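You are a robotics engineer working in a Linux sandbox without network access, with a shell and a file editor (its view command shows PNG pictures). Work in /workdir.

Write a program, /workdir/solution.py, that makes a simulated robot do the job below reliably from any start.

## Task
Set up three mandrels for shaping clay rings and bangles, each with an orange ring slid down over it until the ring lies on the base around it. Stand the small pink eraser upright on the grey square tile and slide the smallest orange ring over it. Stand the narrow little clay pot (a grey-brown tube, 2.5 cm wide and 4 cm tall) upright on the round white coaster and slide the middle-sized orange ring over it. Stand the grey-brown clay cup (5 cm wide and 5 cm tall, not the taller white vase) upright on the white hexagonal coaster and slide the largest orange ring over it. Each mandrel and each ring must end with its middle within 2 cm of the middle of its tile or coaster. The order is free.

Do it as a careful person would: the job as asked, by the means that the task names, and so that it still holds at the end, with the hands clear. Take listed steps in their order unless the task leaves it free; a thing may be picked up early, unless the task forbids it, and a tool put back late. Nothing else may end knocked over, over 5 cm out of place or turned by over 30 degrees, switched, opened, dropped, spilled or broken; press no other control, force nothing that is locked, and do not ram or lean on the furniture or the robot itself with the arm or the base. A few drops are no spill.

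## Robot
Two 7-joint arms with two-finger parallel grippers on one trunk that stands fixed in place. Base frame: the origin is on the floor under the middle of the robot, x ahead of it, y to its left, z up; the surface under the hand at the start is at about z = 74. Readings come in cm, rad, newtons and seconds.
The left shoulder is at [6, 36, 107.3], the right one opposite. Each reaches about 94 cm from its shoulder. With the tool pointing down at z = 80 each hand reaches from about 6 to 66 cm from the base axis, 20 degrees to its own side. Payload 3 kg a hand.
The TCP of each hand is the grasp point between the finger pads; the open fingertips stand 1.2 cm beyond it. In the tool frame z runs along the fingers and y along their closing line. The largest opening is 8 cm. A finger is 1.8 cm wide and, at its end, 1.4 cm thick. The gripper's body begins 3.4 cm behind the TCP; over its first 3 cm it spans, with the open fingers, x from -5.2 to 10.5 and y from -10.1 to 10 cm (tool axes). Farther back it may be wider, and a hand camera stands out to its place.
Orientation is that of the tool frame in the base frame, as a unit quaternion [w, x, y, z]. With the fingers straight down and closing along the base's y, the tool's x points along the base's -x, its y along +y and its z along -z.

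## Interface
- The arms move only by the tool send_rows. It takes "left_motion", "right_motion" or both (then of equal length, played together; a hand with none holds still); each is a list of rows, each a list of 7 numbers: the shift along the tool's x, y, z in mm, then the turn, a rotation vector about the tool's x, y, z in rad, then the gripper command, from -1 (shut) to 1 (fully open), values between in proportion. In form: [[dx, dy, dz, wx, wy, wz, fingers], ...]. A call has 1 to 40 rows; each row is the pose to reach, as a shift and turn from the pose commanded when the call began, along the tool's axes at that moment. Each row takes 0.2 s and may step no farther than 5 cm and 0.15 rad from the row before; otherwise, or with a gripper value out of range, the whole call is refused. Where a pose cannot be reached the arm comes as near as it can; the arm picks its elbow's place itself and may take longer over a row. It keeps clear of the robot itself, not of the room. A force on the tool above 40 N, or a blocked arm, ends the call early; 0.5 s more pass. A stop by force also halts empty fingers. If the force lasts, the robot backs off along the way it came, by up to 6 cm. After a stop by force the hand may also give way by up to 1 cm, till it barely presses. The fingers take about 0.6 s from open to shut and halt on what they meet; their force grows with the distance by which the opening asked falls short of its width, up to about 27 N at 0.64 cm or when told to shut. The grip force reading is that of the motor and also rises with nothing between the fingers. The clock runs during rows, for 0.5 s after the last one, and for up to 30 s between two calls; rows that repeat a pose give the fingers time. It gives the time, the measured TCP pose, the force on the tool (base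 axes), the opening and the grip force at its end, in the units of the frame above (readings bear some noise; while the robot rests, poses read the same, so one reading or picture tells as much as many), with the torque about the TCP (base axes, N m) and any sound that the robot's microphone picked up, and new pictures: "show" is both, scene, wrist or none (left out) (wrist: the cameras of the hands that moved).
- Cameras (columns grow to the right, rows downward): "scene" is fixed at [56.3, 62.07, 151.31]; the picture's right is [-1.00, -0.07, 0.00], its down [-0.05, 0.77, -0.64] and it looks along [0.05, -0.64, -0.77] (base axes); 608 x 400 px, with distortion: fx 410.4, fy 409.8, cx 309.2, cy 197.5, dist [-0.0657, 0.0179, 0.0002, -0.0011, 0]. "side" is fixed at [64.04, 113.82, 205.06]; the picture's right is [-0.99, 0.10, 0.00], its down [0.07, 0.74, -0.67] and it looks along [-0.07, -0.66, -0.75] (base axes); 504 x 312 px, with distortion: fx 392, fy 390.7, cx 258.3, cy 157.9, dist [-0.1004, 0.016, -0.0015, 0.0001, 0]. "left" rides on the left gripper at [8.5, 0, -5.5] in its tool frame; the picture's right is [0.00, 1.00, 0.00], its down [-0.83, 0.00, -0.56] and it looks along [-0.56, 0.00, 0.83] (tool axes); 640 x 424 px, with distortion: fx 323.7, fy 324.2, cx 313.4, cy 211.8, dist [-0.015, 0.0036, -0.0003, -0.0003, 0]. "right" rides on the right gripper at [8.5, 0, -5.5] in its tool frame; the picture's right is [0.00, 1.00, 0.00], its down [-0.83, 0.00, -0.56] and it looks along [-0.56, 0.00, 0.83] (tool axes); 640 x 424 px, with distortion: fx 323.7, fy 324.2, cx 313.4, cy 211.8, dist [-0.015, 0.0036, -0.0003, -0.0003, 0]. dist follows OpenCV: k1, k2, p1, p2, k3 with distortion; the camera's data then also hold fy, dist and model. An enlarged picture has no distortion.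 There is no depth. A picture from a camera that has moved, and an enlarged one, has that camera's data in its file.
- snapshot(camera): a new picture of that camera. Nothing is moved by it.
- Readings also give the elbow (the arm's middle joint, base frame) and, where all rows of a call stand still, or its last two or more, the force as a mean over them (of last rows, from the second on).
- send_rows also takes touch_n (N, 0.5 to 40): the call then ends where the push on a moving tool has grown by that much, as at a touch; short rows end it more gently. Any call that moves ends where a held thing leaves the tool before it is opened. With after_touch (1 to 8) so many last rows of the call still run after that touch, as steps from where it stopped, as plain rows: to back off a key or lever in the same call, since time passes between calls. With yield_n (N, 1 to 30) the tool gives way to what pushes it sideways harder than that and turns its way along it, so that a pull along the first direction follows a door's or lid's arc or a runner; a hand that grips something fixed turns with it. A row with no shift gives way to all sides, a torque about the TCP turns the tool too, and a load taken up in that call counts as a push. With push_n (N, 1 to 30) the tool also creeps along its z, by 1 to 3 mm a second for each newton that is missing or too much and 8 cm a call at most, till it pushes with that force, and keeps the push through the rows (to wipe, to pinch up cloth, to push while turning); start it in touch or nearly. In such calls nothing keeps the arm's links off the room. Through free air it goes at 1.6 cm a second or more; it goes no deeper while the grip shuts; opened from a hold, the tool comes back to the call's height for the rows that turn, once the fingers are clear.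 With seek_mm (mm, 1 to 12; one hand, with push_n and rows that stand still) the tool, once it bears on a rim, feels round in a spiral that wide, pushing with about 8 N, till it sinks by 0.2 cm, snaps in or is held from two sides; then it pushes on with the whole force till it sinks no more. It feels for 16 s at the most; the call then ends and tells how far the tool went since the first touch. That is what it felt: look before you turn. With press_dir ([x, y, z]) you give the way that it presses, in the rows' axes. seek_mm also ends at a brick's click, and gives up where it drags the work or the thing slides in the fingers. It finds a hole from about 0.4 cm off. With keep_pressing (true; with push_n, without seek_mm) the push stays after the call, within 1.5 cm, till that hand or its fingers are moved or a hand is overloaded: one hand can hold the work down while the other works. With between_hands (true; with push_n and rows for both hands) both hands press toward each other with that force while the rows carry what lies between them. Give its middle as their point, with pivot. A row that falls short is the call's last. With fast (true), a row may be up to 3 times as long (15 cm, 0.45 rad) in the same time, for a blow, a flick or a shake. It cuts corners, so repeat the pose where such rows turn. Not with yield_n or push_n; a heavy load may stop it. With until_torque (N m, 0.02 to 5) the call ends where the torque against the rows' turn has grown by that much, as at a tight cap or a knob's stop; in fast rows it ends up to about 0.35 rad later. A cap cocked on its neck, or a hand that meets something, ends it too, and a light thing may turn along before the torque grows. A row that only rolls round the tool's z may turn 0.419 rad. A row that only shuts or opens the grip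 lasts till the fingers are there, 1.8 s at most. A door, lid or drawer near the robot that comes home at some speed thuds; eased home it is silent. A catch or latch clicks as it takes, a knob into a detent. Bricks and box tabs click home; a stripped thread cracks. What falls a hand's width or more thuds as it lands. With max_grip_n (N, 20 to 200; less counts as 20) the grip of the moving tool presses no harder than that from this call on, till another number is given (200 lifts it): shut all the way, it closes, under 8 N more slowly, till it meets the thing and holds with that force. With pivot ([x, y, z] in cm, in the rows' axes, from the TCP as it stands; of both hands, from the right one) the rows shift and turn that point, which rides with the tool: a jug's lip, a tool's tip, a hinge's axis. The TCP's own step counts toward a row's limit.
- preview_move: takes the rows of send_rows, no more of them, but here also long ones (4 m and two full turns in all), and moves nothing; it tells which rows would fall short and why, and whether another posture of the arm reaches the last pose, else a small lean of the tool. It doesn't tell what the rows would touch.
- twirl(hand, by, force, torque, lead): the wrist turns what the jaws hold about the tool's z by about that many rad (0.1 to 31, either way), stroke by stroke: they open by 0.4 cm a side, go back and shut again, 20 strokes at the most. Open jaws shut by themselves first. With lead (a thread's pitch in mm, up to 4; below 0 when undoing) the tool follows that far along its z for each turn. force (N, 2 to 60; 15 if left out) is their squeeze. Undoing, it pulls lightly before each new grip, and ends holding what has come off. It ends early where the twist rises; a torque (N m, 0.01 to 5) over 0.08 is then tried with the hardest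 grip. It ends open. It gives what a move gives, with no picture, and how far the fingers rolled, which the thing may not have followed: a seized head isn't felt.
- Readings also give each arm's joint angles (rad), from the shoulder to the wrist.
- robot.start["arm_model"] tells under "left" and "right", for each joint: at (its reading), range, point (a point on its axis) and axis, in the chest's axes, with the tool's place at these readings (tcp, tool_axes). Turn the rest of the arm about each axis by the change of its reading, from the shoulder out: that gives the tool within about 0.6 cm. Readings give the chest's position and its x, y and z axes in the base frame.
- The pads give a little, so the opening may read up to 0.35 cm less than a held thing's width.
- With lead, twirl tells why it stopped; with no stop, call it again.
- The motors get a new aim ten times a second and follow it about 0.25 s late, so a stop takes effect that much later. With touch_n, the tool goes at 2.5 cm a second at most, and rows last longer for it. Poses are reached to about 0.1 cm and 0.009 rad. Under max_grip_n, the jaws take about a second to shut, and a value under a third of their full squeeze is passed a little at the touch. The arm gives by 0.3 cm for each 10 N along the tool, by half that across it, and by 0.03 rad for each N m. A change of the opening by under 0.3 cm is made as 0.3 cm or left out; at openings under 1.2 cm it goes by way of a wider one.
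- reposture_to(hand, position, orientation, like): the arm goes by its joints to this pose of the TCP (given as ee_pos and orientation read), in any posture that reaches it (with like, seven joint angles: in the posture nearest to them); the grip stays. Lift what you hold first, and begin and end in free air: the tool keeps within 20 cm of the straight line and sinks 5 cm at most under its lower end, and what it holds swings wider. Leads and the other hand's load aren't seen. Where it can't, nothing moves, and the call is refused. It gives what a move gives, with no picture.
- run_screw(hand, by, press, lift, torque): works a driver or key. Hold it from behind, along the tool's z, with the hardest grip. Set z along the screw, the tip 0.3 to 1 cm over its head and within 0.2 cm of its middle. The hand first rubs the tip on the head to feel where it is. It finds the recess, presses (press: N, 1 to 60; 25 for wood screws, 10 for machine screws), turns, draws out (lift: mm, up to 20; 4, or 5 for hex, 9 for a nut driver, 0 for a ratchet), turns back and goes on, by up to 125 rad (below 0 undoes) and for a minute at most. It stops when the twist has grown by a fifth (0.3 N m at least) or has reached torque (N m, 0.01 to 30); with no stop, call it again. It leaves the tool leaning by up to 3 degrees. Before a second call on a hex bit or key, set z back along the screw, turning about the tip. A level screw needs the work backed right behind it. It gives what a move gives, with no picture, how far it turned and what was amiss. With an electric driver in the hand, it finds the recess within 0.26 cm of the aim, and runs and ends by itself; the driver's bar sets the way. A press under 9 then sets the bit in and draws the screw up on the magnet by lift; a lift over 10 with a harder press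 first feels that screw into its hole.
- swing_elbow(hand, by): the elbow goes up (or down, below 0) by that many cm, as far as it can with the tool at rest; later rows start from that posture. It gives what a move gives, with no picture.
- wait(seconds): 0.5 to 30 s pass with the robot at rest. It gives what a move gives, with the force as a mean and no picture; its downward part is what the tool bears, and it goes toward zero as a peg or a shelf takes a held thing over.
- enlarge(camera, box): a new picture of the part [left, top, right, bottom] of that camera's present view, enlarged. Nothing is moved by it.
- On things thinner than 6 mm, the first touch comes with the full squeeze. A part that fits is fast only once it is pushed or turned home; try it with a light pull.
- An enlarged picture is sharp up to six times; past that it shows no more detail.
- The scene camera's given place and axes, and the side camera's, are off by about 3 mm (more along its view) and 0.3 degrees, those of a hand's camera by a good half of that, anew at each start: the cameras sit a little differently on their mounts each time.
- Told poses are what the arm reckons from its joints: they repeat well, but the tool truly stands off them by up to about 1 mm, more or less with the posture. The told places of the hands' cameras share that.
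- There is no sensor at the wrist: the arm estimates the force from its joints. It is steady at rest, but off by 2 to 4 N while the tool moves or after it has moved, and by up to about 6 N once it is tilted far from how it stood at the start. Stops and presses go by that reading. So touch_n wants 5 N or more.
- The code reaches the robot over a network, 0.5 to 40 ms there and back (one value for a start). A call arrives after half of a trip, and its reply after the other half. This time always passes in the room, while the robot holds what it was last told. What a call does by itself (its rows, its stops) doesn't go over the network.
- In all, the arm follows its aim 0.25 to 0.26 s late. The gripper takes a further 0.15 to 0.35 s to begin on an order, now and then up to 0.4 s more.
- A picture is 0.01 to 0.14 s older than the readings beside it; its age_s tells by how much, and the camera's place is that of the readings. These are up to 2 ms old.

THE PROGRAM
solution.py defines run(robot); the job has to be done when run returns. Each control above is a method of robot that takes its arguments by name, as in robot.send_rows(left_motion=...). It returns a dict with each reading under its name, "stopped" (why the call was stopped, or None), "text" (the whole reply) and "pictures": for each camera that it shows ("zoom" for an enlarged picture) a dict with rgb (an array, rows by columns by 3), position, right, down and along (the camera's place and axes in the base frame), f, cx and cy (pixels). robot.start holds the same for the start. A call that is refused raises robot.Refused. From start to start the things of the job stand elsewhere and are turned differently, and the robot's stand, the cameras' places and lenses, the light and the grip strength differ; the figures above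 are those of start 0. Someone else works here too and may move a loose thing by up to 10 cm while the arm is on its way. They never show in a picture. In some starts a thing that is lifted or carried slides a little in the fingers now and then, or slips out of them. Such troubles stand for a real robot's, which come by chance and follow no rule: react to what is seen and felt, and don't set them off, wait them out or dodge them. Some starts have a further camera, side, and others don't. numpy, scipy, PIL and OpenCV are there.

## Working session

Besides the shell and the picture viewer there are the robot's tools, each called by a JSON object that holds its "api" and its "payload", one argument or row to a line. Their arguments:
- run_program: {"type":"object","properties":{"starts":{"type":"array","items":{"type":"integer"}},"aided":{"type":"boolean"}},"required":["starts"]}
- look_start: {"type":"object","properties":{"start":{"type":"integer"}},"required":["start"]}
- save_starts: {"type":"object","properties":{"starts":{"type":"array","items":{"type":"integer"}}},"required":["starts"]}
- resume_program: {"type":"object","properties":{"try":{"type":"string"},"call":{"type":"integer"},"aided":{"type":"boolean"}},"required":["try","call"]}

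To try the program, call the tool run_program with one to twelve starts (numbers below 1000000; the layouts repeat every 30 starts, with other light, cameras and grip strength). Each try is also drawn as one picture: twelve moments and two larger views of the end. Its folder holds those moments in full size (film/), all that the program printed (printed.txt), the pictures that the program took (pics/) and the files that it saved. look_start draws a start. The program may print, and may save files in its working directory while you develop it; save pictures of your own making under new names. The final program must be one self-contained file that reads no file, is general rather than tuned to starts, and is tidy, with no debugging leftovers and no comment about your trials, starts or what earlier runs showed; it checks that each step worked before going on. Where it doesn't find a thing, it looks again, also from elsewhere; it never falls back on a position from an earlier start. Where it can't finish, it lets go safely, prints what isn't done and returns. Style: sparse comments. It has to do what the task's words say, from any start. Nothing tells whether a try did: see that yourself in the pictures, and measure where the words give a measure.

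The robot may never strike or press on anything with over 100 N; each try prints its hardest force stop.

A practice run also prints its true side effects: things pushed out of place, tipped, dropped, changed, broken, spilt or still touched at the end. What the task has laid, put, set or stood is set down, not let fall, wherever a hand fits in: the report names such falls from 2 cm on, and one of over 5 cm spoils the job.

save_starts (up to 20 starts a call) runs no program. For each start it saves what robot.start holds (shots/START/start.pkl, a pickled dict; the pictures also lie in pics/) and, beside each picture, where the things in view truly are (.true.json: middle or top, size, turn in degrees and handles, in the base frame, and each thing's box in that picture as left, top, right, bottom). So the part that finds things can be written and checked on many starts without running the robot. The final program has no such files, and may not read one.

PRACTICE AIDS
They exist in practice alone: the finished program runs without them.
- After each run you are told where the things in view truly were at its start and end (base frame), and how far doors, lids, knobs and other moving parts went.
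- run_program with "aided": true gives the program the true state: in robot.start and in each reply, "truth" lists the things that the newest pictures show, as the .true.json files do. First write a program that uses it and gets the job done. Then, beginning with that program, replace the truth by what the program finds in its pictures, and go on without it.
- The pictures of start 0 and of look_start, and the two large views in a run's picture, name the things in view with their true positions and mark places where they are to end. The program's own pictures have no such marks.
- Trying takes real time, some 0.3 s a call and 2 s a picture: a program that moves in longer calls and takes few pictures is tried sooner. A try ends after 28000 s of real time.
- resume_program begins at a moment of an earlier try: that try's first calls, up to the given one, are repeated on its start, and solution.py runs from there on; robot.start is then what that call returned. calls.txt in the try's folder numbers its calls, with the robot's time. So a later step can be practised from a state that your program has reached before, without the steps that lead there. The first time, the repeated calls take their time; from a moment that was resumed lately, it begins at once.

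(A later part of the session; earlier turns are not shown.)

```bash
cd /workdir; cat dev/src/a_head.py dev/src/b_view.py
```

```text
"""Stand three mandrels on their bases and slide an orange ring down over each.

Lengths are in cm. A pose is [x, y, z, yaw, tilt] in the base frame, angles in degrees: the jaws
close along a level line, and a positive tilt raises the side that carries the hand camera.
"""
import contextlib
import itertools
from dataclasses import dataclass, field, replace

import cv2
import numpy as np
from scipy import ndimage, optimize
from scipy.spatial.transform import Rotation

TABLE = 74.0
BENCH_DEPTH = 44.0
WALL_GAP = 5.0
SHOULDER = (6.0, 36.0)
UP = np.array([0.0, 0.0, 1.0])
PAD = np.array([0.0, 0.0, 0.35])
TINT = np.array([[1, 0, 0], [-1, -1, 0.15], [0, 1, 0]])
HANDS = ('left', 'right')
SIDE = {'left': 1, 'right': -1}


@dataclass(frozen=True)
class Kind:
    """Profile: (radius, level) up the outside. Tint: redness, blueness and lightness, less the bench's."""
    label: str
    profile: tuple
    tint: tuple
    contrast: float
    bore: float = 0.0
    grip_depth: float = 0.0
    corners: int = 0

    @property
    def radius(self):
        return max(self.profile)[0]

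    @property
    def height(self):
        return self.profile[-1][1]


PINK, ORANGE, CLAY = (0.28, -0.06, -0.01), (0.31, -0.22, -0.03), (0, 0.025, -0.05)
GREY, WHITE = (-0.01, 0.02, 0), (-0.08, 0.12, 0.05)
KINDS = {
    'large': Kind('largest ring', ((3.08, 0), (3.24, 1.8), (3.24, 2)), ORANGE, 0.68, 2.96, 0.25),
    'middle': Kind('middle-sized ring', ((2.3, 0), (2.43, 1.8), (2.43, 2)), ORANGE, 0.68, 2.18, 0.5),
    'small': Kind('smallest ring', ((1.57, 0), (1.72, 1.8), (1.72, 2)), ORANGE, 0.68, 1.47, 0.5),
    'cup': Kind('clay cup', ((2.2, 0), (2.42, 4.8), (2.3, 5.0)), CLAY, 0.55, 1.9, 1.3),
    'pot': Kind('clay pot', ((1.11, 0), (1.18, 0.2), (1.2, 3.8), (1.05, 3.95)), CLAY, 0.62, 0.9, 1.1),
    'eraser': Kind('pink eraser', ((0.8, 0), (0.86, 0.6), (0.86, 1.6), (0.65, 2.15), (0.33, 2.4)), PINK, 0.62, 0, 0.85),
    'hex': Kind('hexagonal coaster', ((3.65, 0), (3.8, 0.56), (3.67, 0.7)), WHITE, 0.66, corners=6),
    'round': Kind('round coaster', ((3.52, 0), (3.8, 0.58), (3.7, 0.7)), WHITE, 0.66),
    'tile': Kind('square tile', ((4.45, 0), (4.75, 0.45), (4.62, 0.7)), GREY, 0.47, corners=4),
}
SETS = (('tile', 'eraser', 'small'), ('round', 'pot', 'middle'), ('hex', 'cup', 'large'))
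BASES, MANDRELS, RINGS = zip(*SETS)


class Trouble(Exception):
    """A step went wrong in a way that planning again may mend, after a look round the spot if one is given."""

    def __init__(self, what, spot=None):
        super().__init__(what)
        self.spot = spot


@dataclass(eq=False)
class Thing:
    name: str
    centre: np.ndarray
    axes: np.ndarray = field(default_factory=lambda: np.eye(3))

    @property
    def axis(self):
        return self.axes[:, 2]

    @property
    def kind(self):
        return KINDS[self.name]

    @property
    def upright(self):
        return self.axis[2] > 0.97

    def span(self, dimension):
        """Extent along x, y or z."""
        along = min(abs(self.axis[dimension]), 1.0)
        return along * self.kind.height + np.sqrt(1 - along ** 2) * 2 * self.kind.radius

    @property
    def rise(self):
        return self.span(2) / 2

    @property
    def top(self):
        return self.centre[2] + self.rise

    @property
    def foot(self):
        return self.centre[2] - self.rise

    def apart(self, other):
        return np.linalg.norm(self.centre[:2] - other.centre[:2])

    def distance(self, points):
        local = (points - self.centre) @ self.axes
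        across, over = np.hypot(local[..., 0], local[..., 1]), abs(local[..., 2]) - self.kind.height / 2
        out = across - self.kind.radius
        if self.name in RINGS:
            out = np.maximum(out, self.kind.bore - across)
        return np.hypot(np.maximum(out, 0), np.maximum(over, 0)) + np.minimum(np.maximum(out, over), 0)

    def circle(self, radius, level, count=32):
        """The corners of a loop round the axis, at a level over the foot."""
        angle = np.linspace(0, 2 * np.pi, self.kind.corners or count, endpoint=False)
        local = np.column_stack([radius * np.cos(angle), radius * np.sin(angle), 0 * angle + level - self.kind.height / 2])
        return self.centre + local @ self.axes.T

    def carried(self, origin, axes):
        return Thing(self.name, origin + axes @ self.centre, axes @ self.axes)

    def relative(self, origin, axes):
        return Thing(self.name, (self.centre - origin) @ axes, axes.T @ self.axes)


def turning(vector):
    return Rotation.from_rotvec(vector).as_matrix()


def standing(name, spot, floor=TABLE, turn=0.0):
    return Thing(name, np.array([spot[0], spot[1], floor + KINDS[name].height / 2]), turning(turn * UP))


def lying(name, spot, turn):
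    return Thing(name, np.array([spot[0], spot[1], TABLE + KINDS[name].radius]), turning(turn * UP) @ turning([0, np.pi / 2, 0]))


def unit(vector):
    return vector / (np.linalg.norm(vector, axis=-1, keepdims=True) + 1e-9)


def camera_side(yaw):
    yaw = np.radians(yaw)
    return np.stack([-np.cos(yaw), -np.sin(yaw), np.zeros_like(yaw)], -1)


def tool_axes(poses):
    side, tilt = camera_side(poses[..., 3]), np.radians(poses[..., 4:])
    x, z = side * np.cos(tilt) + UP * np.sin(tilt), side * np.sin(tilt) - UP * np.cos(tilt)
    return np.stack([x, np.cross(z, x), z], -1)


def to_base(poses, points):
    return poses[..., None, :3] + points @ np.swapaxes(tool_axes(poses), -1, -2)


def shifted(poses, shift):
    poses = poses + np.zeros(np.shape(shift)[:-1] + (5,))
    poses[..., :3] += shift
    return poses


def between(first, last, count):
    return np.linspace(*np.broadcast_arrays(first, last), count, axis=-2)


def grid(*axes):
    return np.array(list(itertools.product(*axes)), float)


def edge_cues(log, free, sigma):
    """Three complex maps: the doubled angle of any edge, and the ways in which redness and brightness grow."""
    log = cv2.GaussianBlur(log, (0, 0), sigma)
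    slope = (cv2.Sobel(log, -1, 1, 0) + 1j * cv2.Sobel(log, -1, 0, 1)) * np.float32(np.hypot(sigma, 1) / 8)
    light, red, blue = slope.mean(-1), slope[..., 0] - slope[..., 1], slope[..., 2] - slope[..., 1]
    strength = np.sqrt(abs(light) ** 2 + abs(red) ** 2 + abs(blue) ** 2) + 1e-6
    faint = 0.06 / np.sqrt(sigma, dtype=np.float32)
    cues = [(light ** 2 + red ** 2 + blue ** 2) / (strength * (strength + faint)), red / (abs(red) + 0.04), light / (abs(light) + faint)]
    return (np.array(cues) * free).astype(np.complex64)[..., None].view(np.float32)


class View:
    """An undistorted picture, its camera, and a mask that leaves out the fingers."""
    FULL = 30000

    def __init__(self, picture, eye, wood):
        self.lens = np.array([[picture['f'], 0, picture['cx']],
                              [0, picture.get('fy', picture['f']), picture['cy']], [0, 0, 1]])
        self.rgb = cv2.undistort(picture['rgb'], self.lens, np.array(picture.get('dist', [0.0] * 5)))
        self.eye, self.wood = eye, wood
        self.matrix = self.lens @ np.array([picture['right'], picture['down'], picture['along']])
        self.free = np.pad(np.ones(np.subtract(self.rgb.shape[:2], 6), np.uint8), 3)
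        self.log = np.log(self.rgb.astype(np.float32) + 10)
        self.cue_maps, self.screens = {}, []

    def project(self, points):
        image = (points - self.eye) @ self.matrix.T
        return image[..., :2] / np.maximum(image[..., 2:], 1e-3)

    def sample(self, image, points):
        return cv2.remap(image, self.project(points).astype(np.float32), None, cv2.INTER_LINEAR)

    def cues(self, point, blur):
        """Edge cues at a scale of about so many cm at this point, as parts of FULL."""
        pixels = blur * self.lens[0, 0] / ((point - self.eye) @ self.matrix[2])
        sigma = 2 ** np.clip(np.rint(np.log2(pixels)), 0, 3)
        if sigma not in self.cue_maps:
            self.cue_maps[sigma] = (edge_cues(self.log, self.free, sigma) * self.FULL).astype(np.int16)
        return self.cue_maps[sigma]

    def plane(self, z):
        """Homography from (x, y) at this height to the picture."""
        return np.column_stack([self.matrix[:, :2], self.matrix @ (z * UP - self.eye)])

    def hide(self, points):
        cv2.fillConvexPoly(self.free, cv2.convexHull(self.project(points).astype(np.int32)), 0)

    def hide_fingers(self, origin, axes, width):
        sections = ((1.4, -0.15, 1.6), (-0.7, -0.15, 1.7), (-2.3, 0.7, 2.9), (-3.6, 0.7, 2.9))
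        for side, pair in itertools.product((-1, 1), zip(sections, sections[1:])):
            corners = [[x, side * (width / 2 + y), z] for z, *span in pair for y in span for x in (-1.15, 1.15)]
            self.hide(origin + np.array(corners) @ axes.T)
        return self

    def from_above(self, image, z, corner, shape, cell):
        """An image of this view laid out on a level plane, rows along x and columns along y."""
        cells = np.array([[0, cell, corner[0]], [cell, 0, corner[1]], [0, 0, 1]])
        return cv2.warpPerspective(image, self.plane(z) @ cells, (int(shape[1]), int(shape[0])),
                                   flags=cv2.INTER_LINEAR | cv2.WARP_INVERSE_MAP)


def far_edge(views, rough=None):
    """The x of the bench's far edge: roughly where wood gives way to grey wall, or the sharpest line near a rough value."""
    corner, shape, cell = (45.0, -40.0), (325, 450), 0.2
    total, seen = 0.0, 12.0
    for view in views:
        slope = ndimage.gaussian_filter(view.from_above(view.log, TABLE, corner, shape, cell), (1, 7, 0), (1, 0, 0))[:, ::6]
        free = ndimage.binary_erosion(view.from_above(view.free, TABLE, corner, shape, cell), iterations=5)[:, ::6]
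        if rough is None:
            strength = np.clip(slope[..., 2] - slope[..., 0], -0.015, 0.015)
        else:
            strength = np.tanh(20 * np.linalg.norm(slope - ndimage.median_filter(slope, (11, 1, 1)), axis=-1))
        total, seen = total + (strength * free).sum(1), seen + free.sum(1)
    places = corner[0] + cell * np.arange(1, shape[0] + 1)
    return places[np.argmax(total / seen * (rough is None or abs(places - rough + 1.5) < 4))]


class Stereo:
    """Heights of the surfaces in overlapping views, by a sweep of level planes at half size."""
    HALF = np.array([[0.5, 0, -0.25], [0, 0.5, -0.25], [0, 0, 1]])

    def __init__(self, views):
        self.views = views
        self.textures = [self.texture(view) for view in views]
        self.heights = [self.sweep(index) for index in range(len(views))]

    @staticmethod
    def texture(view):
        image = cv2.GaussianBlur(cv2.resize(view.log, None, fx=0.5, fy=0.5, interpolation=cv2.INTER_AREA), (0, 0), 0.6)
        free = cv2.erode(view.free, np.ones((3, 3)))[::2, ::2].astype(np.float32)

        def around(values):
            return cv2.GaussianBlur(values * free, (0, 0), 2.5) / (cv2.GaussianBlur(free, (0, 0), 2.5) + 1e-3)

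        detail = image.mean(-1) - around(image.mean(-1))
        warmth = image[..., 0] - image[..., 2]
        return np.dstack([detail * free / np.sqrt(around(detail ** 2) + 0.012 ** 2), warmth - np.median(warmth), free])

    def sweep(self, index):
        view, own = self.views[index], self.textures[index]
        over = view.eye[2] - TABLE
        levels = view.eye[2] - 1 / np.linspace(1 / (over + 1), 1 / (over - 20), 90)
        near = np.argsort([np.linalg.norm(other.eye - view.eye) for other in self.views])[1:6]
        costs = []
        for z in levels:
            back = np.linalg.inv(self.HALF @ view.plane(z))
            best = second = np.full(own.shape[:2], 0.75, np.float32)
            for other in near:
                warped = cv2.warpPerspective(self.textures[other], self.HALF @ self.views[other].plane(z) @ back,
                                             own.shape[1::-1], flags=cv2.INTER_LINEAR | cv2.WARP_INVERSE_MAP)
                error = cv2.absdiff(warped, own)
                cost = np.minimum(error[..., 0], 1.5) * 0.8 + np.minimum(error[..., 1] * 1.5, 0.4)
                cost = cv2.blur(np.where(warped[..., 2] * own[..., 2] > 0.99, cost, np.float32(0.75)), (5, 5))
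                best, second = np.minimum(best, cost), np.minimum(second, np.maximum(best, cost))
            costs.append((best + second) / 2)
        costs = np.stack(costs, -1)
        choice = self.smoothed(costs).argmin(-1)
        matched = (np.take_along_axis(costs, choice[..., None], -1)[..., 0] < 0.62) & (own[..., 2] > 0)
        heights = levels[choice]
        bias = np.median(heights[matched & (abs(heights - TABLE) < 0.95)]) - TABLE
        return np.where(matched, heights - bias * ((view.eye[2] - heights) / over) ** 2, np.nan)

    @staticmethod
    def smoothed(costs, step=0.08, jump=1.2):
        """Semi-global matching along the four picture directions."""
        total = np.zeros_like(costs)
        for axis, way in itertools.product((0, 1), (1, -1)):
            run = np.zeros_like(np.moveaxis(costs, axis, 0)[0])
            for line, sums in zip(np.moveaxis(costs, axis, 0)[::way], np.moveaxis(total, axis, 0)[::way]):
                run -= run.min(-1, keepdims=True)
                best = np.minimum(run, jump)
                best[:, 1:] = np.minimum(best[:, 1:], run[:, :-1] + step)
                best[:, :-1] = np.minimum(best[:, :-1], run[:, 1:] + step)
                run = line + best
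                sums += run
        return total

    def votes(self, points):
        """How many views see a surface at each point, and how many see through it."""
        agree = through = 0
        for view, heights in zip(self.views, self.heights):
            column, row = np.clip(np.rint(view.project(points) / 2 - 0.25), 0, np.subtract(heights.shape[::-1], 1)).astype(int).T
            above = points[:, 2] - heights[row, column]
            agree, through = agree + (abs(above) < 0.7), through + (above > 1.5)
        return agree, through

    def points(self, front):
        found = []
        for view, heights in zip(self.views, self.heights):
            row, column = np.nonzero(np.isfinite(heights))
            rays = np.column_stack([column * 2 + 0.5, row * 2 + 0.5, np.ones(len(row))]) @ np.linalg.inv(view.matrix).T
            points = view.eye + rays * ((heights[row, column] - view.eye[2]) / rays[:, 2])[:, None]
            points = points[view.eye[0] + rays[:, 0] * (TABLE - view.eye[2]) / rays[:, 2] > front]
            agree, through = self.votes(points)
            found.append(points[(agree > 2) & (through < 0.7 * agree) | (agree == 2) & (through == 0) & (points[:, 2] > TABLE + 10)])
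        return np.vstack(found)
```

```bash
cd /workdir; cat dev/src/bb_find.py dev/src/c_room.py
```

```text
ANY, RED, LIGHT = range(3)
BLURS = (0.16, 0.08, 0.04)


def climb(worth, start, cover, floor):
    """The cross-entropy method: moves a cloud of trials uphill, and keeps it at least so wide."""
    random = np.random.default_rng(0)
    for _ in range(3):
        trials = random.multivariate_normal(start, cover, 300)
        best = trials[np.argsort(worth(trials))[-20:]]
        start, cover = best.mean(0), 2 * np.cov(best.T)
    return start, cover + np.diag(np.square(floor))


def edge_points(corners, project, cue, count, sign=1):
    """Evenly spread points on the outline of some corners, with the weights for a cue that grows or falls inward."""
    hull = cv2.convexHull(project(corners).astype(np.float32), returnPoints=False)[:, 0]
    loop = corners[np.append(hull, hull[0])]
    steps = np.diff(project(loop) @ [1, 1j])
    along = np.append(0, abs(steps).cumsum())
    marks = (np.arange(count) + 0.5) * along[-1] / count
    outward = -1j * np.exp(1j * np.angle(steps[np.searchsorted(along, marks) - 1]))
    weights = outward ** 2 if cue == ANY else -sign * outward
    points = np.column_stack([np.interp(marks, along, values) for values in loop.T])
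    return points, np.column_stack([weights.real, weights.imag]), cue


def edges(thing, eye, project, cue):
    """The outline of a thing, and its mouth or its bright rim."""
    kind = thing.kind
    yield edge_points(np.vstack([thing.circle(*step) for step in kind.profile]), project, cue, 48)
    if thing.name in BASES:
        yield edge_points(thing.circle(kind.radius + 0.04, 0.52), project, LIGHT, 48)
    elif kind.bore and unit(eye - thing.centre - thing.axis * kind.height / 2) @ thing.axis > 0.15:
        yield edge_points(thing.circle(kind.bore, kind.height), project, ANY if thing.name in RINGS else LIGHT, 32, -1)


class Outline:
    """The edges that a thing should show in a view, less what is out of the picture or hidden."""

    def __init__(self, thing, view, others):
        self.thing, self.view = thing, view
        self.screens = [other for other in others + view.screens
                        if other.name not in (thing.name, *BASES) and other.distance(thing.centre) < 16]
        self.edges = list(edges(thing, view.eye, view.project, RED if thing.name in RINGS else ANY))
        self.parts, self.count = [], 0
        for points, weights, cue in self.edges:
            shown = self.shown(points)
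            if shown.any():
                self.parts.append((points[shown] - thing.centre, weights[shown], cue))
                self.count += shown.sum()

    def shown(self, points):
        shown = self.view.sample(self.view.free, points[None])[0] > 0
        rays = points[:, None] + unit(self.view.eye - points)[:, None] * np.geomspace(0.3, 16, 70)[:, None]
        for screen in self.screens:
            shown &= screen.distance(rays).min(1) > 0.1
        return shown

    def match(self, centres, turns, blur):
        """Summed edge evidence for the thing moved to each centre and turned by each matrix."""
        cues = self.view.cues(self.thing.centre, blur)
        return sum((self.view.sample(cues[cue], centres[:, None] + points @ np.swapaxes(turns, 1, 2)) * weights).sum((1, 2))
                   for points, weights, cue in self.parts) / View.FULL

    def tints(self):
        inward = 0.7 if self.thing.name in MANDRELS else 1 - 0.2 / self.thing.kind.radius
        points = self.thing.centre + inward * (self.edges[0][0] - self.thing.centre)
        return self.view.sample(self.view.log, points[None])[0][self.shown(points)] @ TINT - self.view.wood


def outlines(thing, views, others):
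    ahead = [view for view in views if unit(thing.centre - view.eye) @ view.matrix[2] > 0.6]
    return [outline for outline in (Outline(thing, view, others) for view in ahead) if outline.count >= 10]


def fit(guess, views, others, spread, hinge, stiffness):
    """Moves and turns a thing to where its outlines match best, from a coarse scale to a fine one."""
    thing, move, cover = guess, np.zeros(4), np.diag(np.square(spread))

    def worth(trials):
        centres, turns = guess.centre + trials[:, :3], turning((trials[:, 3:] - move[3]) * hinge)
        match = sum(outline.match(centres, turns, blur) for outline in seen)
        return match / sum(outline.count for outline in seen) - trials ** 2 @ stiffness

    for blur in BLURS:
        seen = outlines(thing, views, others)
        if seen:
            move, cover = climb(worth, move, cover, np.minimum(spread, [blur / 2] * 3 + [blur / 4]))
            thing = Thing(guess.name, guess.centre + move[:3], turning(move[3] * hinge) @ guess.axes)
    return thing


def likeness(thing, views, others):
    """How well edges and colour match in the views that show most of it; about 1 where the thing truly is."""
    seen = outlines(thing, views, others)
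    if not seen:
        return 0.0
    counts = np.array([outline.count for outline in seen])
    matches = np.array([outline.match(thing.centre[None], np.eye(3)[None], BLURS[-1])[0] for outline in seen])
    better = np.nonzero(matches >= np.median(matches))[0]
    tints = np.vstack([seen[index].tints() for index in better])
    miss = np.linalg.norm(np.median(tints, 0) - thing.kind.tint) if len(tints) else 0.2
    return matches[better].sum() / (counts[better].sum() + 3) / thing.kind.contrast - 3 * max(miss - 0.07, 0)


def lip_evidence(thing, views):
    """A little for a lying pot or cup if the crease under its lip shows at the right end, much against it at the wrong one."""
    if thing.upright or thing.kind.tint != CLAY:
        return 0.0
    depths, total = np.arange(0, 1.15, 0.05), 0.0
    for view, (sign, levels) in itertools.product(views, ((1, thing.kind.height - depths), (-1, depths))):
        loops = np.array([thing.circle(thing.kind.radius - 0.1, level, 48) for level in levels])
        facing = unit(loops[0] - loops[0].mean(0)) @ unit(view.eye - thing.centre) > 0.6
        facing &= view.sample(view.free, loops).all(0)
        if facing.any():
            light = view.sample(view.log, loops[:, facing]).mean((1, 2))
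            banks = np.minimum(np.maximum.accumulate(light), np.maximum.accumulate(light[::-1])[::-1])
            total += sign * min((banks - light).max(), 0.15) / len(views)
    return min(total, 5 * total) - 0.05


class Chart:
    """Edge cues of several views laid over each other on level planes, to propose where things are."""
    CELL = 0.15

    def __init__(self, views, middle, reach):
        self.views, self.corner, self.shape = views, np.subtract(middle[:2], reach), np.full(2, 2) * reach // self.CELL
        self.planes = {}

    def plane(self, z):
        if z not in self.planes:
            cues, seen = 0.0, np.float32(0.5)
            for view in self.views:
                log, free = (view.from_above(image, z, self.corner, self.shape, self.CELL) for image in (view.log, view.free))
                free = cv2.erode(free, np.ones((5, 5)))
                cues, seen = cues + edge_cues(log, free, 1.0), seen + free
            self.planes[z] = (cues / (np.linalg.norm(cues, axis=-1) + 0.1 * seen)[..., None]).astype(np.float16)
        return self.planes[z]

    def match(self, thing):
        cues = self.plane(round(thing.centre[2] + thing.upright * (thing.kind.height / 2 - 0.2 * (not thing.kind.bore) * thing.kind.height), 1))
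        total, count = 0.0, 0
        for points, weights, cue in edges(thing, 300 * UP, lambda points: points[:, 1::-1], RED if thing.kind.tint[0] > 0.15 else ANY):
            kernels = np.zeros((2, 71, 71), np.float32)
            np.add.at(kernels, (slice(None), *np.rint(points[:, :2].T / self.CELL + 35).astype(int)), weights.T)
            for part, kernel in enumerate(kernels):
                total = total + cv2.filter2D(cues[cue][..., part].astype(np.float32), -1, kernel, borderType=cv2.BORDER_CONSTANT)
            count += len(points)
        return total / count

    def proposals(self, shapes):
        """The likeliest places for any of these things, which are given at the origin."""
        matches = np.array([self.match(thing) for thing in shapes], np.float32)
        best = matches.max(0)
        peaks = np.argwhere((best == ndimage.maximum_filter(best, 11)) & (best > 0.3))
        for x, y in sorted(peaks, key=lambda peak: -best[tuple(peak)])[:8]:
            thing = shapes[matches[:, x, y].argmax()]
            yield replace(thing, centre=thing.centre + np.append(self.corner + self.CELL * np.array([x, y]), 0))


def floor_at(spot, others):
    tops = [base.top for base in others if base.name in BASES and np.linalg.norm(base.centre[:2] - spot[:2]) < 3.3]
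    return max(tops, default=TABLE)


def rested(thing, others):
    floor = TABLE if thing.name in BASES else floor_at(thing.centre, others)
    return replace(thing, centre=thing.centre + (floor - thing.foot) * UP)


def guesses(name, chart, others):
    """A few places where a thing may stand, and then a few where it may lie."""
    corners = KINDS[name].corners
    groups = [[standing(name, (0, 0), TABLE, turn) for turn in (np.arange(0, 2 * np.pi / corners, 0.13) if corners else [0])]]
    if name not in BASES:
        groups += [[standing(name, (0, 0), TABLE + KINDS['tile'].height)],
                   [lying(name, (0, 0), turn) for turn in np.radians(range(0, 180, 12))]]
    for shapes in groups:
        found = sorted((rested(thing, others) for thing in chart.proposals(shapes)), key=lambda thing: -likeness(thing, chart.views, others))
        if shapes[0].upright:
            yield from found[:3]
        else:
            yield from (replace(thing, axes=turning(turn * UP) @ thing.axes) for thing in found[:5] for turn in np.pi / 2 * np.arange(4))


def find(name, chart, others, known=None):
    """The best match for a thing if it is good enough. Less is asked at the place where it is known to be."""
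    excluding = (Carton.name, *(BASES if name in BASES else RINGS if name in RINGS else RINGS + MANDRELS))
    rivals, views = [other for other in others if other.name in excluding], chart.views
    found, best = None, 0.0
    for guess in itertools.chain([known] * bool(known), guesses(name, chart, others)):
        if best > 0.9 and found.upright and not guess.upright:
            break
        hold, bar, start = (0.35, 0.33, 0.15) if guess is known else (0.03, 0.75, -0.1 * (not guess.upright))
        turn = 0.06 * (guess.kind.corners > 0 or not guess.upright)
        thing = fit(rested(guess, others), views, others, [0.3, 0.3, 0.1, turn], UP, (hold, hold, 1, 3 * hold))
        if not thing.upright and len(views) > 1 and likeness(thing, views, others) > 0.5:
            thing = fit(thing, views, others, [0.2, 0.2, 0.2, 0.15], unit(np.cross(UP, thing.axis)), (hold, hold, 0.1, 0.5))
        worth = likeness(thing, views, others) + lip_evidence(thing, views)
        if worth > max(bar, best - start) and all(other.distance(thing.centre) > thing.kind.radius / 2 for other in rivals):
            found, best = rested(thing, others), worth + start
    return found


def measure_load(load, gripped, view, others, origin, axes):
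    """The load in the tool frame, which may have slid down or turned in the fingers since it was gripped."""
    thing = fit(gripped.carried(origin, axes), [view], others, [0.25, 0.25, 0.4, 0.08], axes[:, 1], (0.7, 0.7, 0.1, 1.5))
    bar = likeness(load.carried(origin, axes), [view], others) + (0.03 if load.name in RINGS else 0.2)
    return thing.relative(origin, axes) if likeness(thing, [view], others) > max(bar, 0.35) else load


def pad_shift(view, origin, axes, width):
    """How far a hand camera sits from its told place, by the dark finger pads in its view."""
    pads = [origin + grid((-0.95, 0.82), side * (width / 2 + np.array([0, 0.92])), (-0.42, 1.08)) @ axes.T for side in (-1, 1)]
    parts = [edge_points(corners, view.project, LIGHT, 60, -1) for corners in pads]
    shift, cover = np.zeros(3), 0.04 * np.eye(3)
    for blur in BLURS:
        cue = view.cues(origin, blur)[LIGHT]
        shift, cover = climb(lambda trials: sum((view.sample(cue, points - trials[:, None]) * weights).sum((1, 2))
                                                for points, weights, _ in parts), shift, cover, [blur / 2] * 3)
    return shift
class Carton:
    """The open cardboard box. Its flaps overhang the bench, and are given a wide berth on their outer sides."""
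    name = 'carton'
    SIZE = np.array([12.1, 6.8, 12.4])
    FLAP = 6.75
    FLAPS = (((0, 1, 0), 78), ((0, -1, 0), 26), ((-1, 0, 0), 22), ((1, 0, 0), 48))

    def __init__(self, x, y, turn):
        origin, turned = np.array([x, y, TABLE]), turning(turn * UP)
        self.slabs, self.points = [(origin + self.SIZE * UP / 2, turned, self.SIZE * [1, 1, 0.5])], []
        for out, angle in self.FLAPS:
            out, across, angle = np.array(out), np.cross(out, UP), np.radians(angle)
            along = out * np.sin(angle) + UP * np.cos(angle)
            middle = origin + turned @ (out * (self.SIZE - 0.15) + UP * (self.SIZE[2] - 0.3 * abs(out[0])) + along * self.FLAP / 2)
            axes = turned @ np.column_stack([along, across, np.cross(along, across)])
            half = np.array([self.FLAP / 2, abs(across) @ self.SIZE - 0.15, 1.1])
            self.slabs.append((middle + 0.7 * axes[:, 2], axes, half))
            self.points.extend(middle + grid(np.linspace(-0.9, 0.9, 4), np.linspace(-0.95, 0.95, 8), [0]) * half @ axes.T)

    def distance(self, points):
        return np.min([np.linalg.norm(np.maximum(abs((points - middle) @ axes) - half, 0), axis=-1)
                       for middle, axes, half in self.slabs], 0)

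    def hide_in(self, view):
        for middle, axes, half in self.slabs:
            view.hide(middle + grid(*[(-1, 1)] * 3) * half @ axes.T)


def find_carton(points):
    """Matches the flaps to the high stereo points."""
    corner, cell, shape = np.array([20, -70, TABLE + 8]), 0.5, (160, 280, 28)
    cells = np.rint((points - corner) / cell).astype(int)
    solid = np.zeros(shape, bool)
    solid[tuple(cells[((cells >= 0) & (cells < shape)).all(1)].T)] = True
    near = np.exp(-(ndimage.distance_transform_edt(~solid) * cell / 0.8) ** 2).astype(np.float32)
    model, best, place = np.array(Carton(0, 0, 0).points), 0.0, None
    for turn in np.radians(range(0, 360, 4)):
        offsets = np.rint((model @ turning(-turn * UP) - corner * UP) / cell).astype(int)
        match = sum(np.roll(near[..., z], (-x, -y), (0, 1)) for x, y, z in offsets) / len(offsets)
        if match.max() > best:
            best, place = match.max(), np.append(corner[:2] + cell * np.argwhere(match == match.max())[0], turn)

    def worth(trials):
        flaps = model @ turning(-trials[:, 2:] * UP) + (trials * [1, 1, 0])[:, None]
        return ndimage.map_coordinates(near, ((flaps - corner) / cell).T, order=1).sum(0)

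    return Carton(*climb(worth, place, np.diag([0.1, 0.1, 0.001]), [0] * 3)[0]) if best > 0.4 else None


class Room:
    """Distance fields to the clutter, the wall and the things of the job."""
    CELL = 0.5
    SHAPE = (128, 256, 60)

    def __init__(self, edge, stereo, points, carton, things):
        self.edge = edge
        self.corner = np.array([edge - 56, -64, TABLE], np.float32)
        self.cells = self.corner + self.CELL * np.moveaxis(np.indices(self.SHAPE, np.float32), 0, -1)
        agree, through = stereo.votes(points)
        sure = (points[:, 2] < TABLE + 7) | (agree > 2 + through)
        points = points[sure & (points[:, 0] > edge - BENCH_DEPTH) & (points[:, 0] < edge - 1.5)]
        if carton:
            points = points[carton.distance(points) > np.where(points[:, 2] > TABLE + 7, 3.0, 0.5)]
        count = np.zeros(self.SHAPE, np.float32)
        np.add.at(count, self.index(points), 1)
        density = ndimage.uniform_filter(count, 3)
        # Low clutter is the median height of a column; tall things may overhang what is seen under them.
        above = ndimage.uniform_filter(count[..., 9::-1].cumsum(-1)[..., ::-1], (3, 3, 1))
        low = (above > 0.5 * above[..., :1]) & (above > 3)
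        self.bare = low[..., 0] & ~low[..., 1] & self.wooden(stereo.views)
        low[..., :2] = low[..., 2:3]
        tall = (count > 0) & (density > 0.5)
        tall[..., :8] = False
        solid = np.maximum.accumulate(tall[..., ::-1], -1)[..., ::-1]
        hidden = solid & ~tall
        agree, through = stereo.votes(self.cells[hidden])
        solid[hidden] = through < 2 + agree
        solid[..., :4] = solid[..., 4:5]
        solid = ndimage.binary_opening(solid, np.ones((2, 2, 2)))
        solid[..., :10] |= low
        solid |= tall
        for thing in things:
            near = self.around(thing, 14)
            solid[near] &= thing.distance(self.cells[near]) > 1.3
        self.clutter = (ndimage.distance_transform_edt(~solid) * self.CELL).astype(np.float32)
        if carton:
            self.clutter = np.minimum(self.clutter, [carton.distance(layer) for layer in self.cells], dtype=np.float32)
        self.field = self.clutter

    def wooden(self, views):
        votes = 0
        for view in views:
            log, free = (view.from_above(image, TABLE, self.corner, self.SHAPE, self.CELL) for image in (view.log, view.free))
            votes = votes + free * np.where((abs(log @ TINT - view.wood) < [0.07, 0.09, 0.07]).all(-1), 1, -1)
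        return ndimage.median_filter(votes, 3) > 0

    def index(self, points):
        cells = np.rint((points - self.corner) / self.CELL).astype(np.int32)
        return tuple(np.clip(cells[..., axis], 0, size - 1) for axis, size in enumerate(self.SHAPE))

    def around(self, thing, cells):
        return tuple(slice(max(middle - cells, 0), middle + cells) for middle in self.index(thing.centre))

    def furnish(self, things):
        self.field = self.clutter.copy()
        for thing in things:
            near = self.around(thing, 26)
            lenience = 0.6 if thing.name in BASES else 0.0
            self.field[near] = np.minimum(self.field[near], thing.distance(self.cells[near]) + lenience)

    def gap(self, points):
        cells = np.moveaxis((points - self.corner) / self.CELL, -1, 0)
        gap = ndimage.map_coordinates(self.field, cells, order=1, mode='nearest')
        return np.minimum(np.minimum(gap, self.to_wall(points)), self.to_shoulders(points))

    @staticmethod
    def to_shoulders(points):
        return np.hypot(points[..., 0] - SHOULDER[0], abs(points[..., 1]) - SHOULDER[1]) - 12.5

    def to_wall(self, points):
        return self.edge + WALL_GAP - 0.3 - points[..., 0]

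    def floor(self, reach):
        """For each column, the height from which up all is at least this far from anything."""
        blocked = self.field < reach
        top = self.SHAPE[2] - blocked[..., ::-1].argmax(-1)
        return TABLE + np.maximum(blocked.any(-1) * top * self.CELL, reach)
```

```bash
cd /workdir; cat dev/src/d_arm.py
```

```text
# The left hand as spheres (x, y, z, radius) in the tool frame; the right one is its mirror image.
LEFT_HAND = np.vstack([
    grid((-1.3, 0, 1.3), np.linspace(-9.6, 9.6, 15), [-3.9], [0.5]),
    grid([0], np.linspace(-7.9, 7.9, 11), (-5.6, -7.3, -8.8), [2.2]),
    grid((-1, 1), (-1, 1), [-9.8], [2.2]),
    grid((-4.7, -3.5), (-1, 1), (-4.8, -6.3, -7.8), [0.5]),
    [(x, y, z, 0.5) for x, z in ((9.5, -5.3), (10.2, -6.5), (9, -7.4), (8.1, -6.1)) for y in (-0.8, 0.8)],
    [(x, 0, z, 0.5) for x, z in ((3.6, -9), (5, -8.3), (6.5, -7.5))],
    [(3.9 * np.cos(angle), 3.9 * np.sin(angle), -11.5, 0.5) for angle in np.radians(range(0, 360, 24))],
    grid((-1.3, 1.3), (4.5, 6.6), [-13], [2.2]),
    [(0, y, z, 0.5) for y, z in ((-5, -11.9), (-6.5, -11.9), (-8, -11.9), (-9.5, -11.1), (-9.7, -9.6))],
    grid([0], [0], (-14, -17, -20, -23, -26), [4.4]),
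])
HAND_SHAPE = {hand: LEFT_HAND * [1, side, 1, 1] for hand, side in SIDE.items()}
WRIST_RADIUS = 6.0


def fingers(width, load=None):
    outline = ((0.3, 0.9), (1.1, 0.9), (0.3, 0.2), (1.1, 0.2), (1.3, -0.5), (1.8, -1.3), (2.3, -2.1), (2.3, -3.0))
    points = [[x, side * (width / 2 + y), z] for x in (-0.6, 0.6) for side in (-1, 1) for y, z in outline]
    if load:
        for level in (0.3, load.kind.height - 0.3):
            points.extend(load.circle(load.kind.radius - 0.3, level, 10))
    return np.column_stack([points, np.full(len(points), 0.3)])


def upright_tilt(axis):
    """The hand's tilt at which an axis given in the tool frame points straight up."""
    return np.degrees(np.arctan2(axis[..., 0], -axis[..., 2]))


class Arm:
    """Predicts the joints along hand paths, by the least joint motion as the controller does."""

    def __init__(self, model, origin, axes):
        self.zero, self.limits = np.array(model['at']), np.array(model['range'])
        self.pivots = origin + np.array(model['point']) @ axes
        self.hinges = unit(np.array(model['axis']) @ axes)
        self.tcp = origin + np.array(model['tcp']) @ axes
        self.tool = (np.array(model['tool_axes']) @ axes).T

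    def forward(self, joints):
        turn, shift, pivots, hinges = np.tile(np.eye(3), (len(joints), 1, 1)), 0.0, [], []
        for pivot, hinge, angle in zip(self.pivots, self.hinges, (joints - self.zero).T):
            pivots.append(turn @ pivot + shift)
            hinges.append(turn @ hinge)
            turn = turn @ Rotation.from_rotvec(angle[:, None] * hinge).as_matrix()
            shift = pivots[-1] - turn @ pivot
        return turn @ self.tcp + shift, turn @ self.tool, np.stack(pivots, 1), np.stack(hinges, 1)

    def facing(self, spots):
        """Joints and poses with the elbow on top, the fingers down and the arm turned toward each spot."""
        offsets = spots[:, :2] - self.pivots[0, :2]
        joints = np.outer(np.arctan2(offsets[:, 1], offsets[:, 0]), [-1, 0, 0, 0, 0, 0, -1]) + [0, -0.1, 0, 2.1, 0, np.pi - 2, 0]
        return joints, np.pad(self.forward(joints)[0], ((0, 0), (0, 2)))

    def reach(self, paths):
        """Strain and wrist places along paths that are approached in that posture."""
        joints, poses = self.facing(paths[:, 0])
        strain, wrists = self.follow(joints, np.concatenate([between(poses, paths[:, 0], 16), paths], 1))
        return strain[:, 16:], wrists[:, 16:]

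    def step(self, joints, places, axes, freedom):
        place, tool, pivots, hinges = self.forward(joints)
        error = np.hstack([(places - place) / 30, np.cross(tool, axes, axis=1).sum(2) / 2])
        motion = np.concatenate([np.cross(hinges, place[:, None] - pivots) / 30, hinges], 2) * np.array(freedom)[:, None]
        change = motion @ np.linalg.solve(np.swapaxes(motion, 1, 2) @ motion + 1e-3 * np.eye(6), error[..., None])
        return joints + np.clip(change[..., 0], -0.5, 0.5)

    def untwisted(self, joints):
        """Joints with the upper arm turned back as far as a straight joint move keeps the hand in its place."""
        place, axes = self.forward(joints[None])[:2]
        best = joints
        for _ in range(12):
            turned = self.step(best + joints[2] / 12 * np.array([[1, 0, -1, 0, 0, 0, 0]]), place, axes, [1, 1, 0, 1, 1, 1, 1])
            if np.linalg.norm(self.forward((joints + turned) / 2)[0] - place) > 0.5 or abs(turned[0, 4]) > max(abs(best[4]), 1.2):
                break
            best = turned[0]
        return best

    def unwinding(self, joints, place):
        """Joints that lift the hand to a place with a stiff wrist, and then lead to the plain posture."""
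        lifted = joints[None]
        for _ in range(40):
            lifted = self.step(lifted, place, self.forward(lifted)[1], [1, 1, 0, 1, 0, 0, 0])
        return np.vstack([between(joints, lifted[0], 3)[1:], between(lifted[0], self.facing(place[None])[0][0], 4)[1:]])

    def follow(self, joints, paths, twist=0.3):
        """Strain, and the places of wrist and lower forearm, at each pose of each path."""
        track = [joints + np.zeros((len(paths), 1))]
        for poses in np.swapaxes(paths, 0, 1):
            track.append(self.step(track[-1], poses[:, :3], tool_axes(poses), [1, 1, twist, 1, 1, 1, 1]))
        joints = np.stack(track[1:], 1)
        place, _, pivots, _ = (part.reshape(paths.shape[:2] + part.shape[1:]) for part in self.forward(joints.reshape(-1, 7)))
        slack = np.minimum(joints - self.limits[:, 0], self.limits[:, 1] - joints)
        slack[..., 3] = np.minimum(slack[..., 3], (joints[..., 3] - 0.6) / 1.5)
        slack[..., 4] = (slack[..., 4] - 0.5) / 2
        miss = np.linalg.norm(place - paths[..., :3], axis=-1)
        strain = 20 * np.exp(np.minimum(-slack / 0.1, 4)).sum(-1) + 20 * np.maximum(miss - 2, 0)
        return strain, pivots[:, :, 4:5] + np.array([[0], [0.25]]) * (pivots[:, :, 3:4] - pivots[:, :, 4:5])


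@dataclass
class Shot:
    hand: str
    picture: dict
    origin: np.ndarray
    axes: np.ndarray
    width: float


class Body:
    """The robot's arms, grippers and hand cameras."""

    def __init__(self, robot):
        self.robot, self.state = robot, dict(robot.start)
        chest = np.array(self.state['chest position']), np.array(self.state['chest axes'])
        self.arms = {hand: Arm(self.state['arm_model'][hand], *chest) for hand in HANDS}
        self.yaw = dict.fromkeys(HANDS, 0.0)
        self.asked = dict.fromkeys(HANDS, 8.0)
        self.stuck = set()
        self.wood = dict.fromkeys(HANDS, np.zeros(3))
        self.mount = {hand: (self.state['pictures'][hand]['position'] - self.tool(hand)[0]) @ self.tool(hand)[1] for hand in HANDS}

    def tool(self, hand):
        turn = Rotation.from_quat(np.roll(self.state[hand + '_orientation'], -1))
        return np.array(self.state[hand + '_ee_pos']), turn.as_matrix()

    def pose(self, hand):
        origin, axes = self.tool(hand)
        yaw = np.degrees(np.arctan2(-axes[0, 1], axes[1, 1]))
        return np.array([*origin, self.yaw[hand] + (yaw - self.yaw[hand] + 180) % 360 - 180, upright_tilt(axes[2])])

    def joints(self, hand):
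        return np.array(self.state[hand + '_joint angles'])

    def width(self, hand):
        return self.state[hand + '_width']

    def rows(self, hand, poses):
        origin, axes = self.tool(hand)
        turns = Rotation.from_matrix(axes.T @ tool_axes(poses)).as_rotvec()
        return np.column_stack([(poses[:, :3] - origin) @ axes * 10, turns, np.full(len(poses), self.asked[hand] / 4 - 1)]).tolist()

    def send(self, paths, **guard):
        try:
            reply = self.robot.send_rows(**{hand + '_motion': self.rows(hand, poses) for hand, poses in paths.items()}, **guard)
        except self.robot.Refused as refusal:
            raise Trouble(f'a move was refused: {refusal}') from refusal
        self.state.update(reply)
        for hand, poses in paths.items():
            self.yaw[hand] = poses[np.linalg.norm(tool_axes(poses) - self.tool(hand)[1], axis=(1, 2)).argmin(), 3]
        return reply['stopped']

    def move(self, paths, speed=3.5, free=False, **guard):
        """Follows a list of poses with each hand named, resting at sharp corners. False if it is stopped."""
        paths = {hand: np.vstack([self.pose(hand), path]) for hand, path in paths.items()}
        steps = np.array([np.diff(path, axis=0) for path in paths.values()])
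        lengths = np.linalg.norm(steps[..., :3], axis=-1)
        times = np.maximum(lengths / speed, np.linalg.norm(steps[..., 3:], axis=-1) / 7).max(0) + 1e-3
        bends = (unit(steps[:, 1:, :3]) * unit(steps[:, :-1, :3])).sum(-1)
        rests = np.append(1.5 * ((bends < 0.6) & (lengths[:, :-1] > 0.8)).any(0), 1.0) + 1e-3
        clock = np.append(0, np.column_stack([times, rests]).cumsum())
        ticks = np.linspace(0, clock[-1], int(clock[-1]) + 2)[1:]
        for part in np.array_split(ticks, len(ticks) // (7 if free else 25) + 1):
            rows = {hand: np.column_stack([np.interp(part, clock, np.repeat(values, 2)[1:]) for values in path.T])
                    for hand, path in paths.items()}
            if self.send(rows, **guard):
                return False
            for hand, poses in rows.items():
                if np.linalg.norm(self.pose(hand)[:3] - poses[-1, :3]) > 0.8:
                    self.stuck.add(hand)
                    raise Trouble(f'the {hand} arm fell short')
                if free and abs(self.joints(hand)[2]) > 0.4:
                    self.reposture(hand, self.arms[hand].untwisted(self.joints(hand)), *self.tool(hand))
        return True

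    def reposture(self, hand, joints, origin, axes):
        orientation = np.roll(Rotation.from_matrix(axes).as_quat(), 1)
        with contextlib.suppress(self.robot.Refused):
            self.state.update(self.robot.reposture_to(hand=hand, position=origin.tolist(), orientation=orientation.tolist(), like=joints.tolist()))

    def unwind(self, hand, place):
        track = self.arms[hand].unwinding(self.joints(hand), place)
        for joints, origin, axes in zip(track, *self.arms[hand].forward(track)[:2]):
            self.reposture(hand, joints, origin, axes)
        self.yaw[hand] = 0.0
        self.stuck.discard(hand)

    def grip(self, hand, width):
        self.asked[hand] = width
        self.send({hand: np.tile(self.pose(hand), (3, 1))})

    def shoot(self, hand, picture=None):
        return Shot(hand, picture or self.robot.snapshot(camera=hand)['pictures'][hand], *self.tool(hand), self.width(hand))

    def view(self, shot):
        view = View(shot.picture, shot.origin + shot.axes @ self.mount[shot.hand], self.wood[shot.hand])
        view.hide_fingers(shot.origin, shot.axes, shot.width)
        return view

    def calibrate(self, shots):
        """Learns a camera's colour cast and true place from pictures of the bench made with open jaws."""
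        last, images = shots[-1], np.array([shot.picture['rgb'] for shot in shots])
        self.wood[last.hand] = np.median(np.log(images[:, :300:5, ::5] + 10.0) @ TINT, (0, 1, 2))
        mean = View({**last.picture, 'rgb': images.mean(0).astype(np.uint8)}, last.origin + last.axes @ self.mount[last.hand], 0)
        self.mount[last.hand] += pad_shift(mean, last.origin, last.axes, last.width) @ last.axes
```

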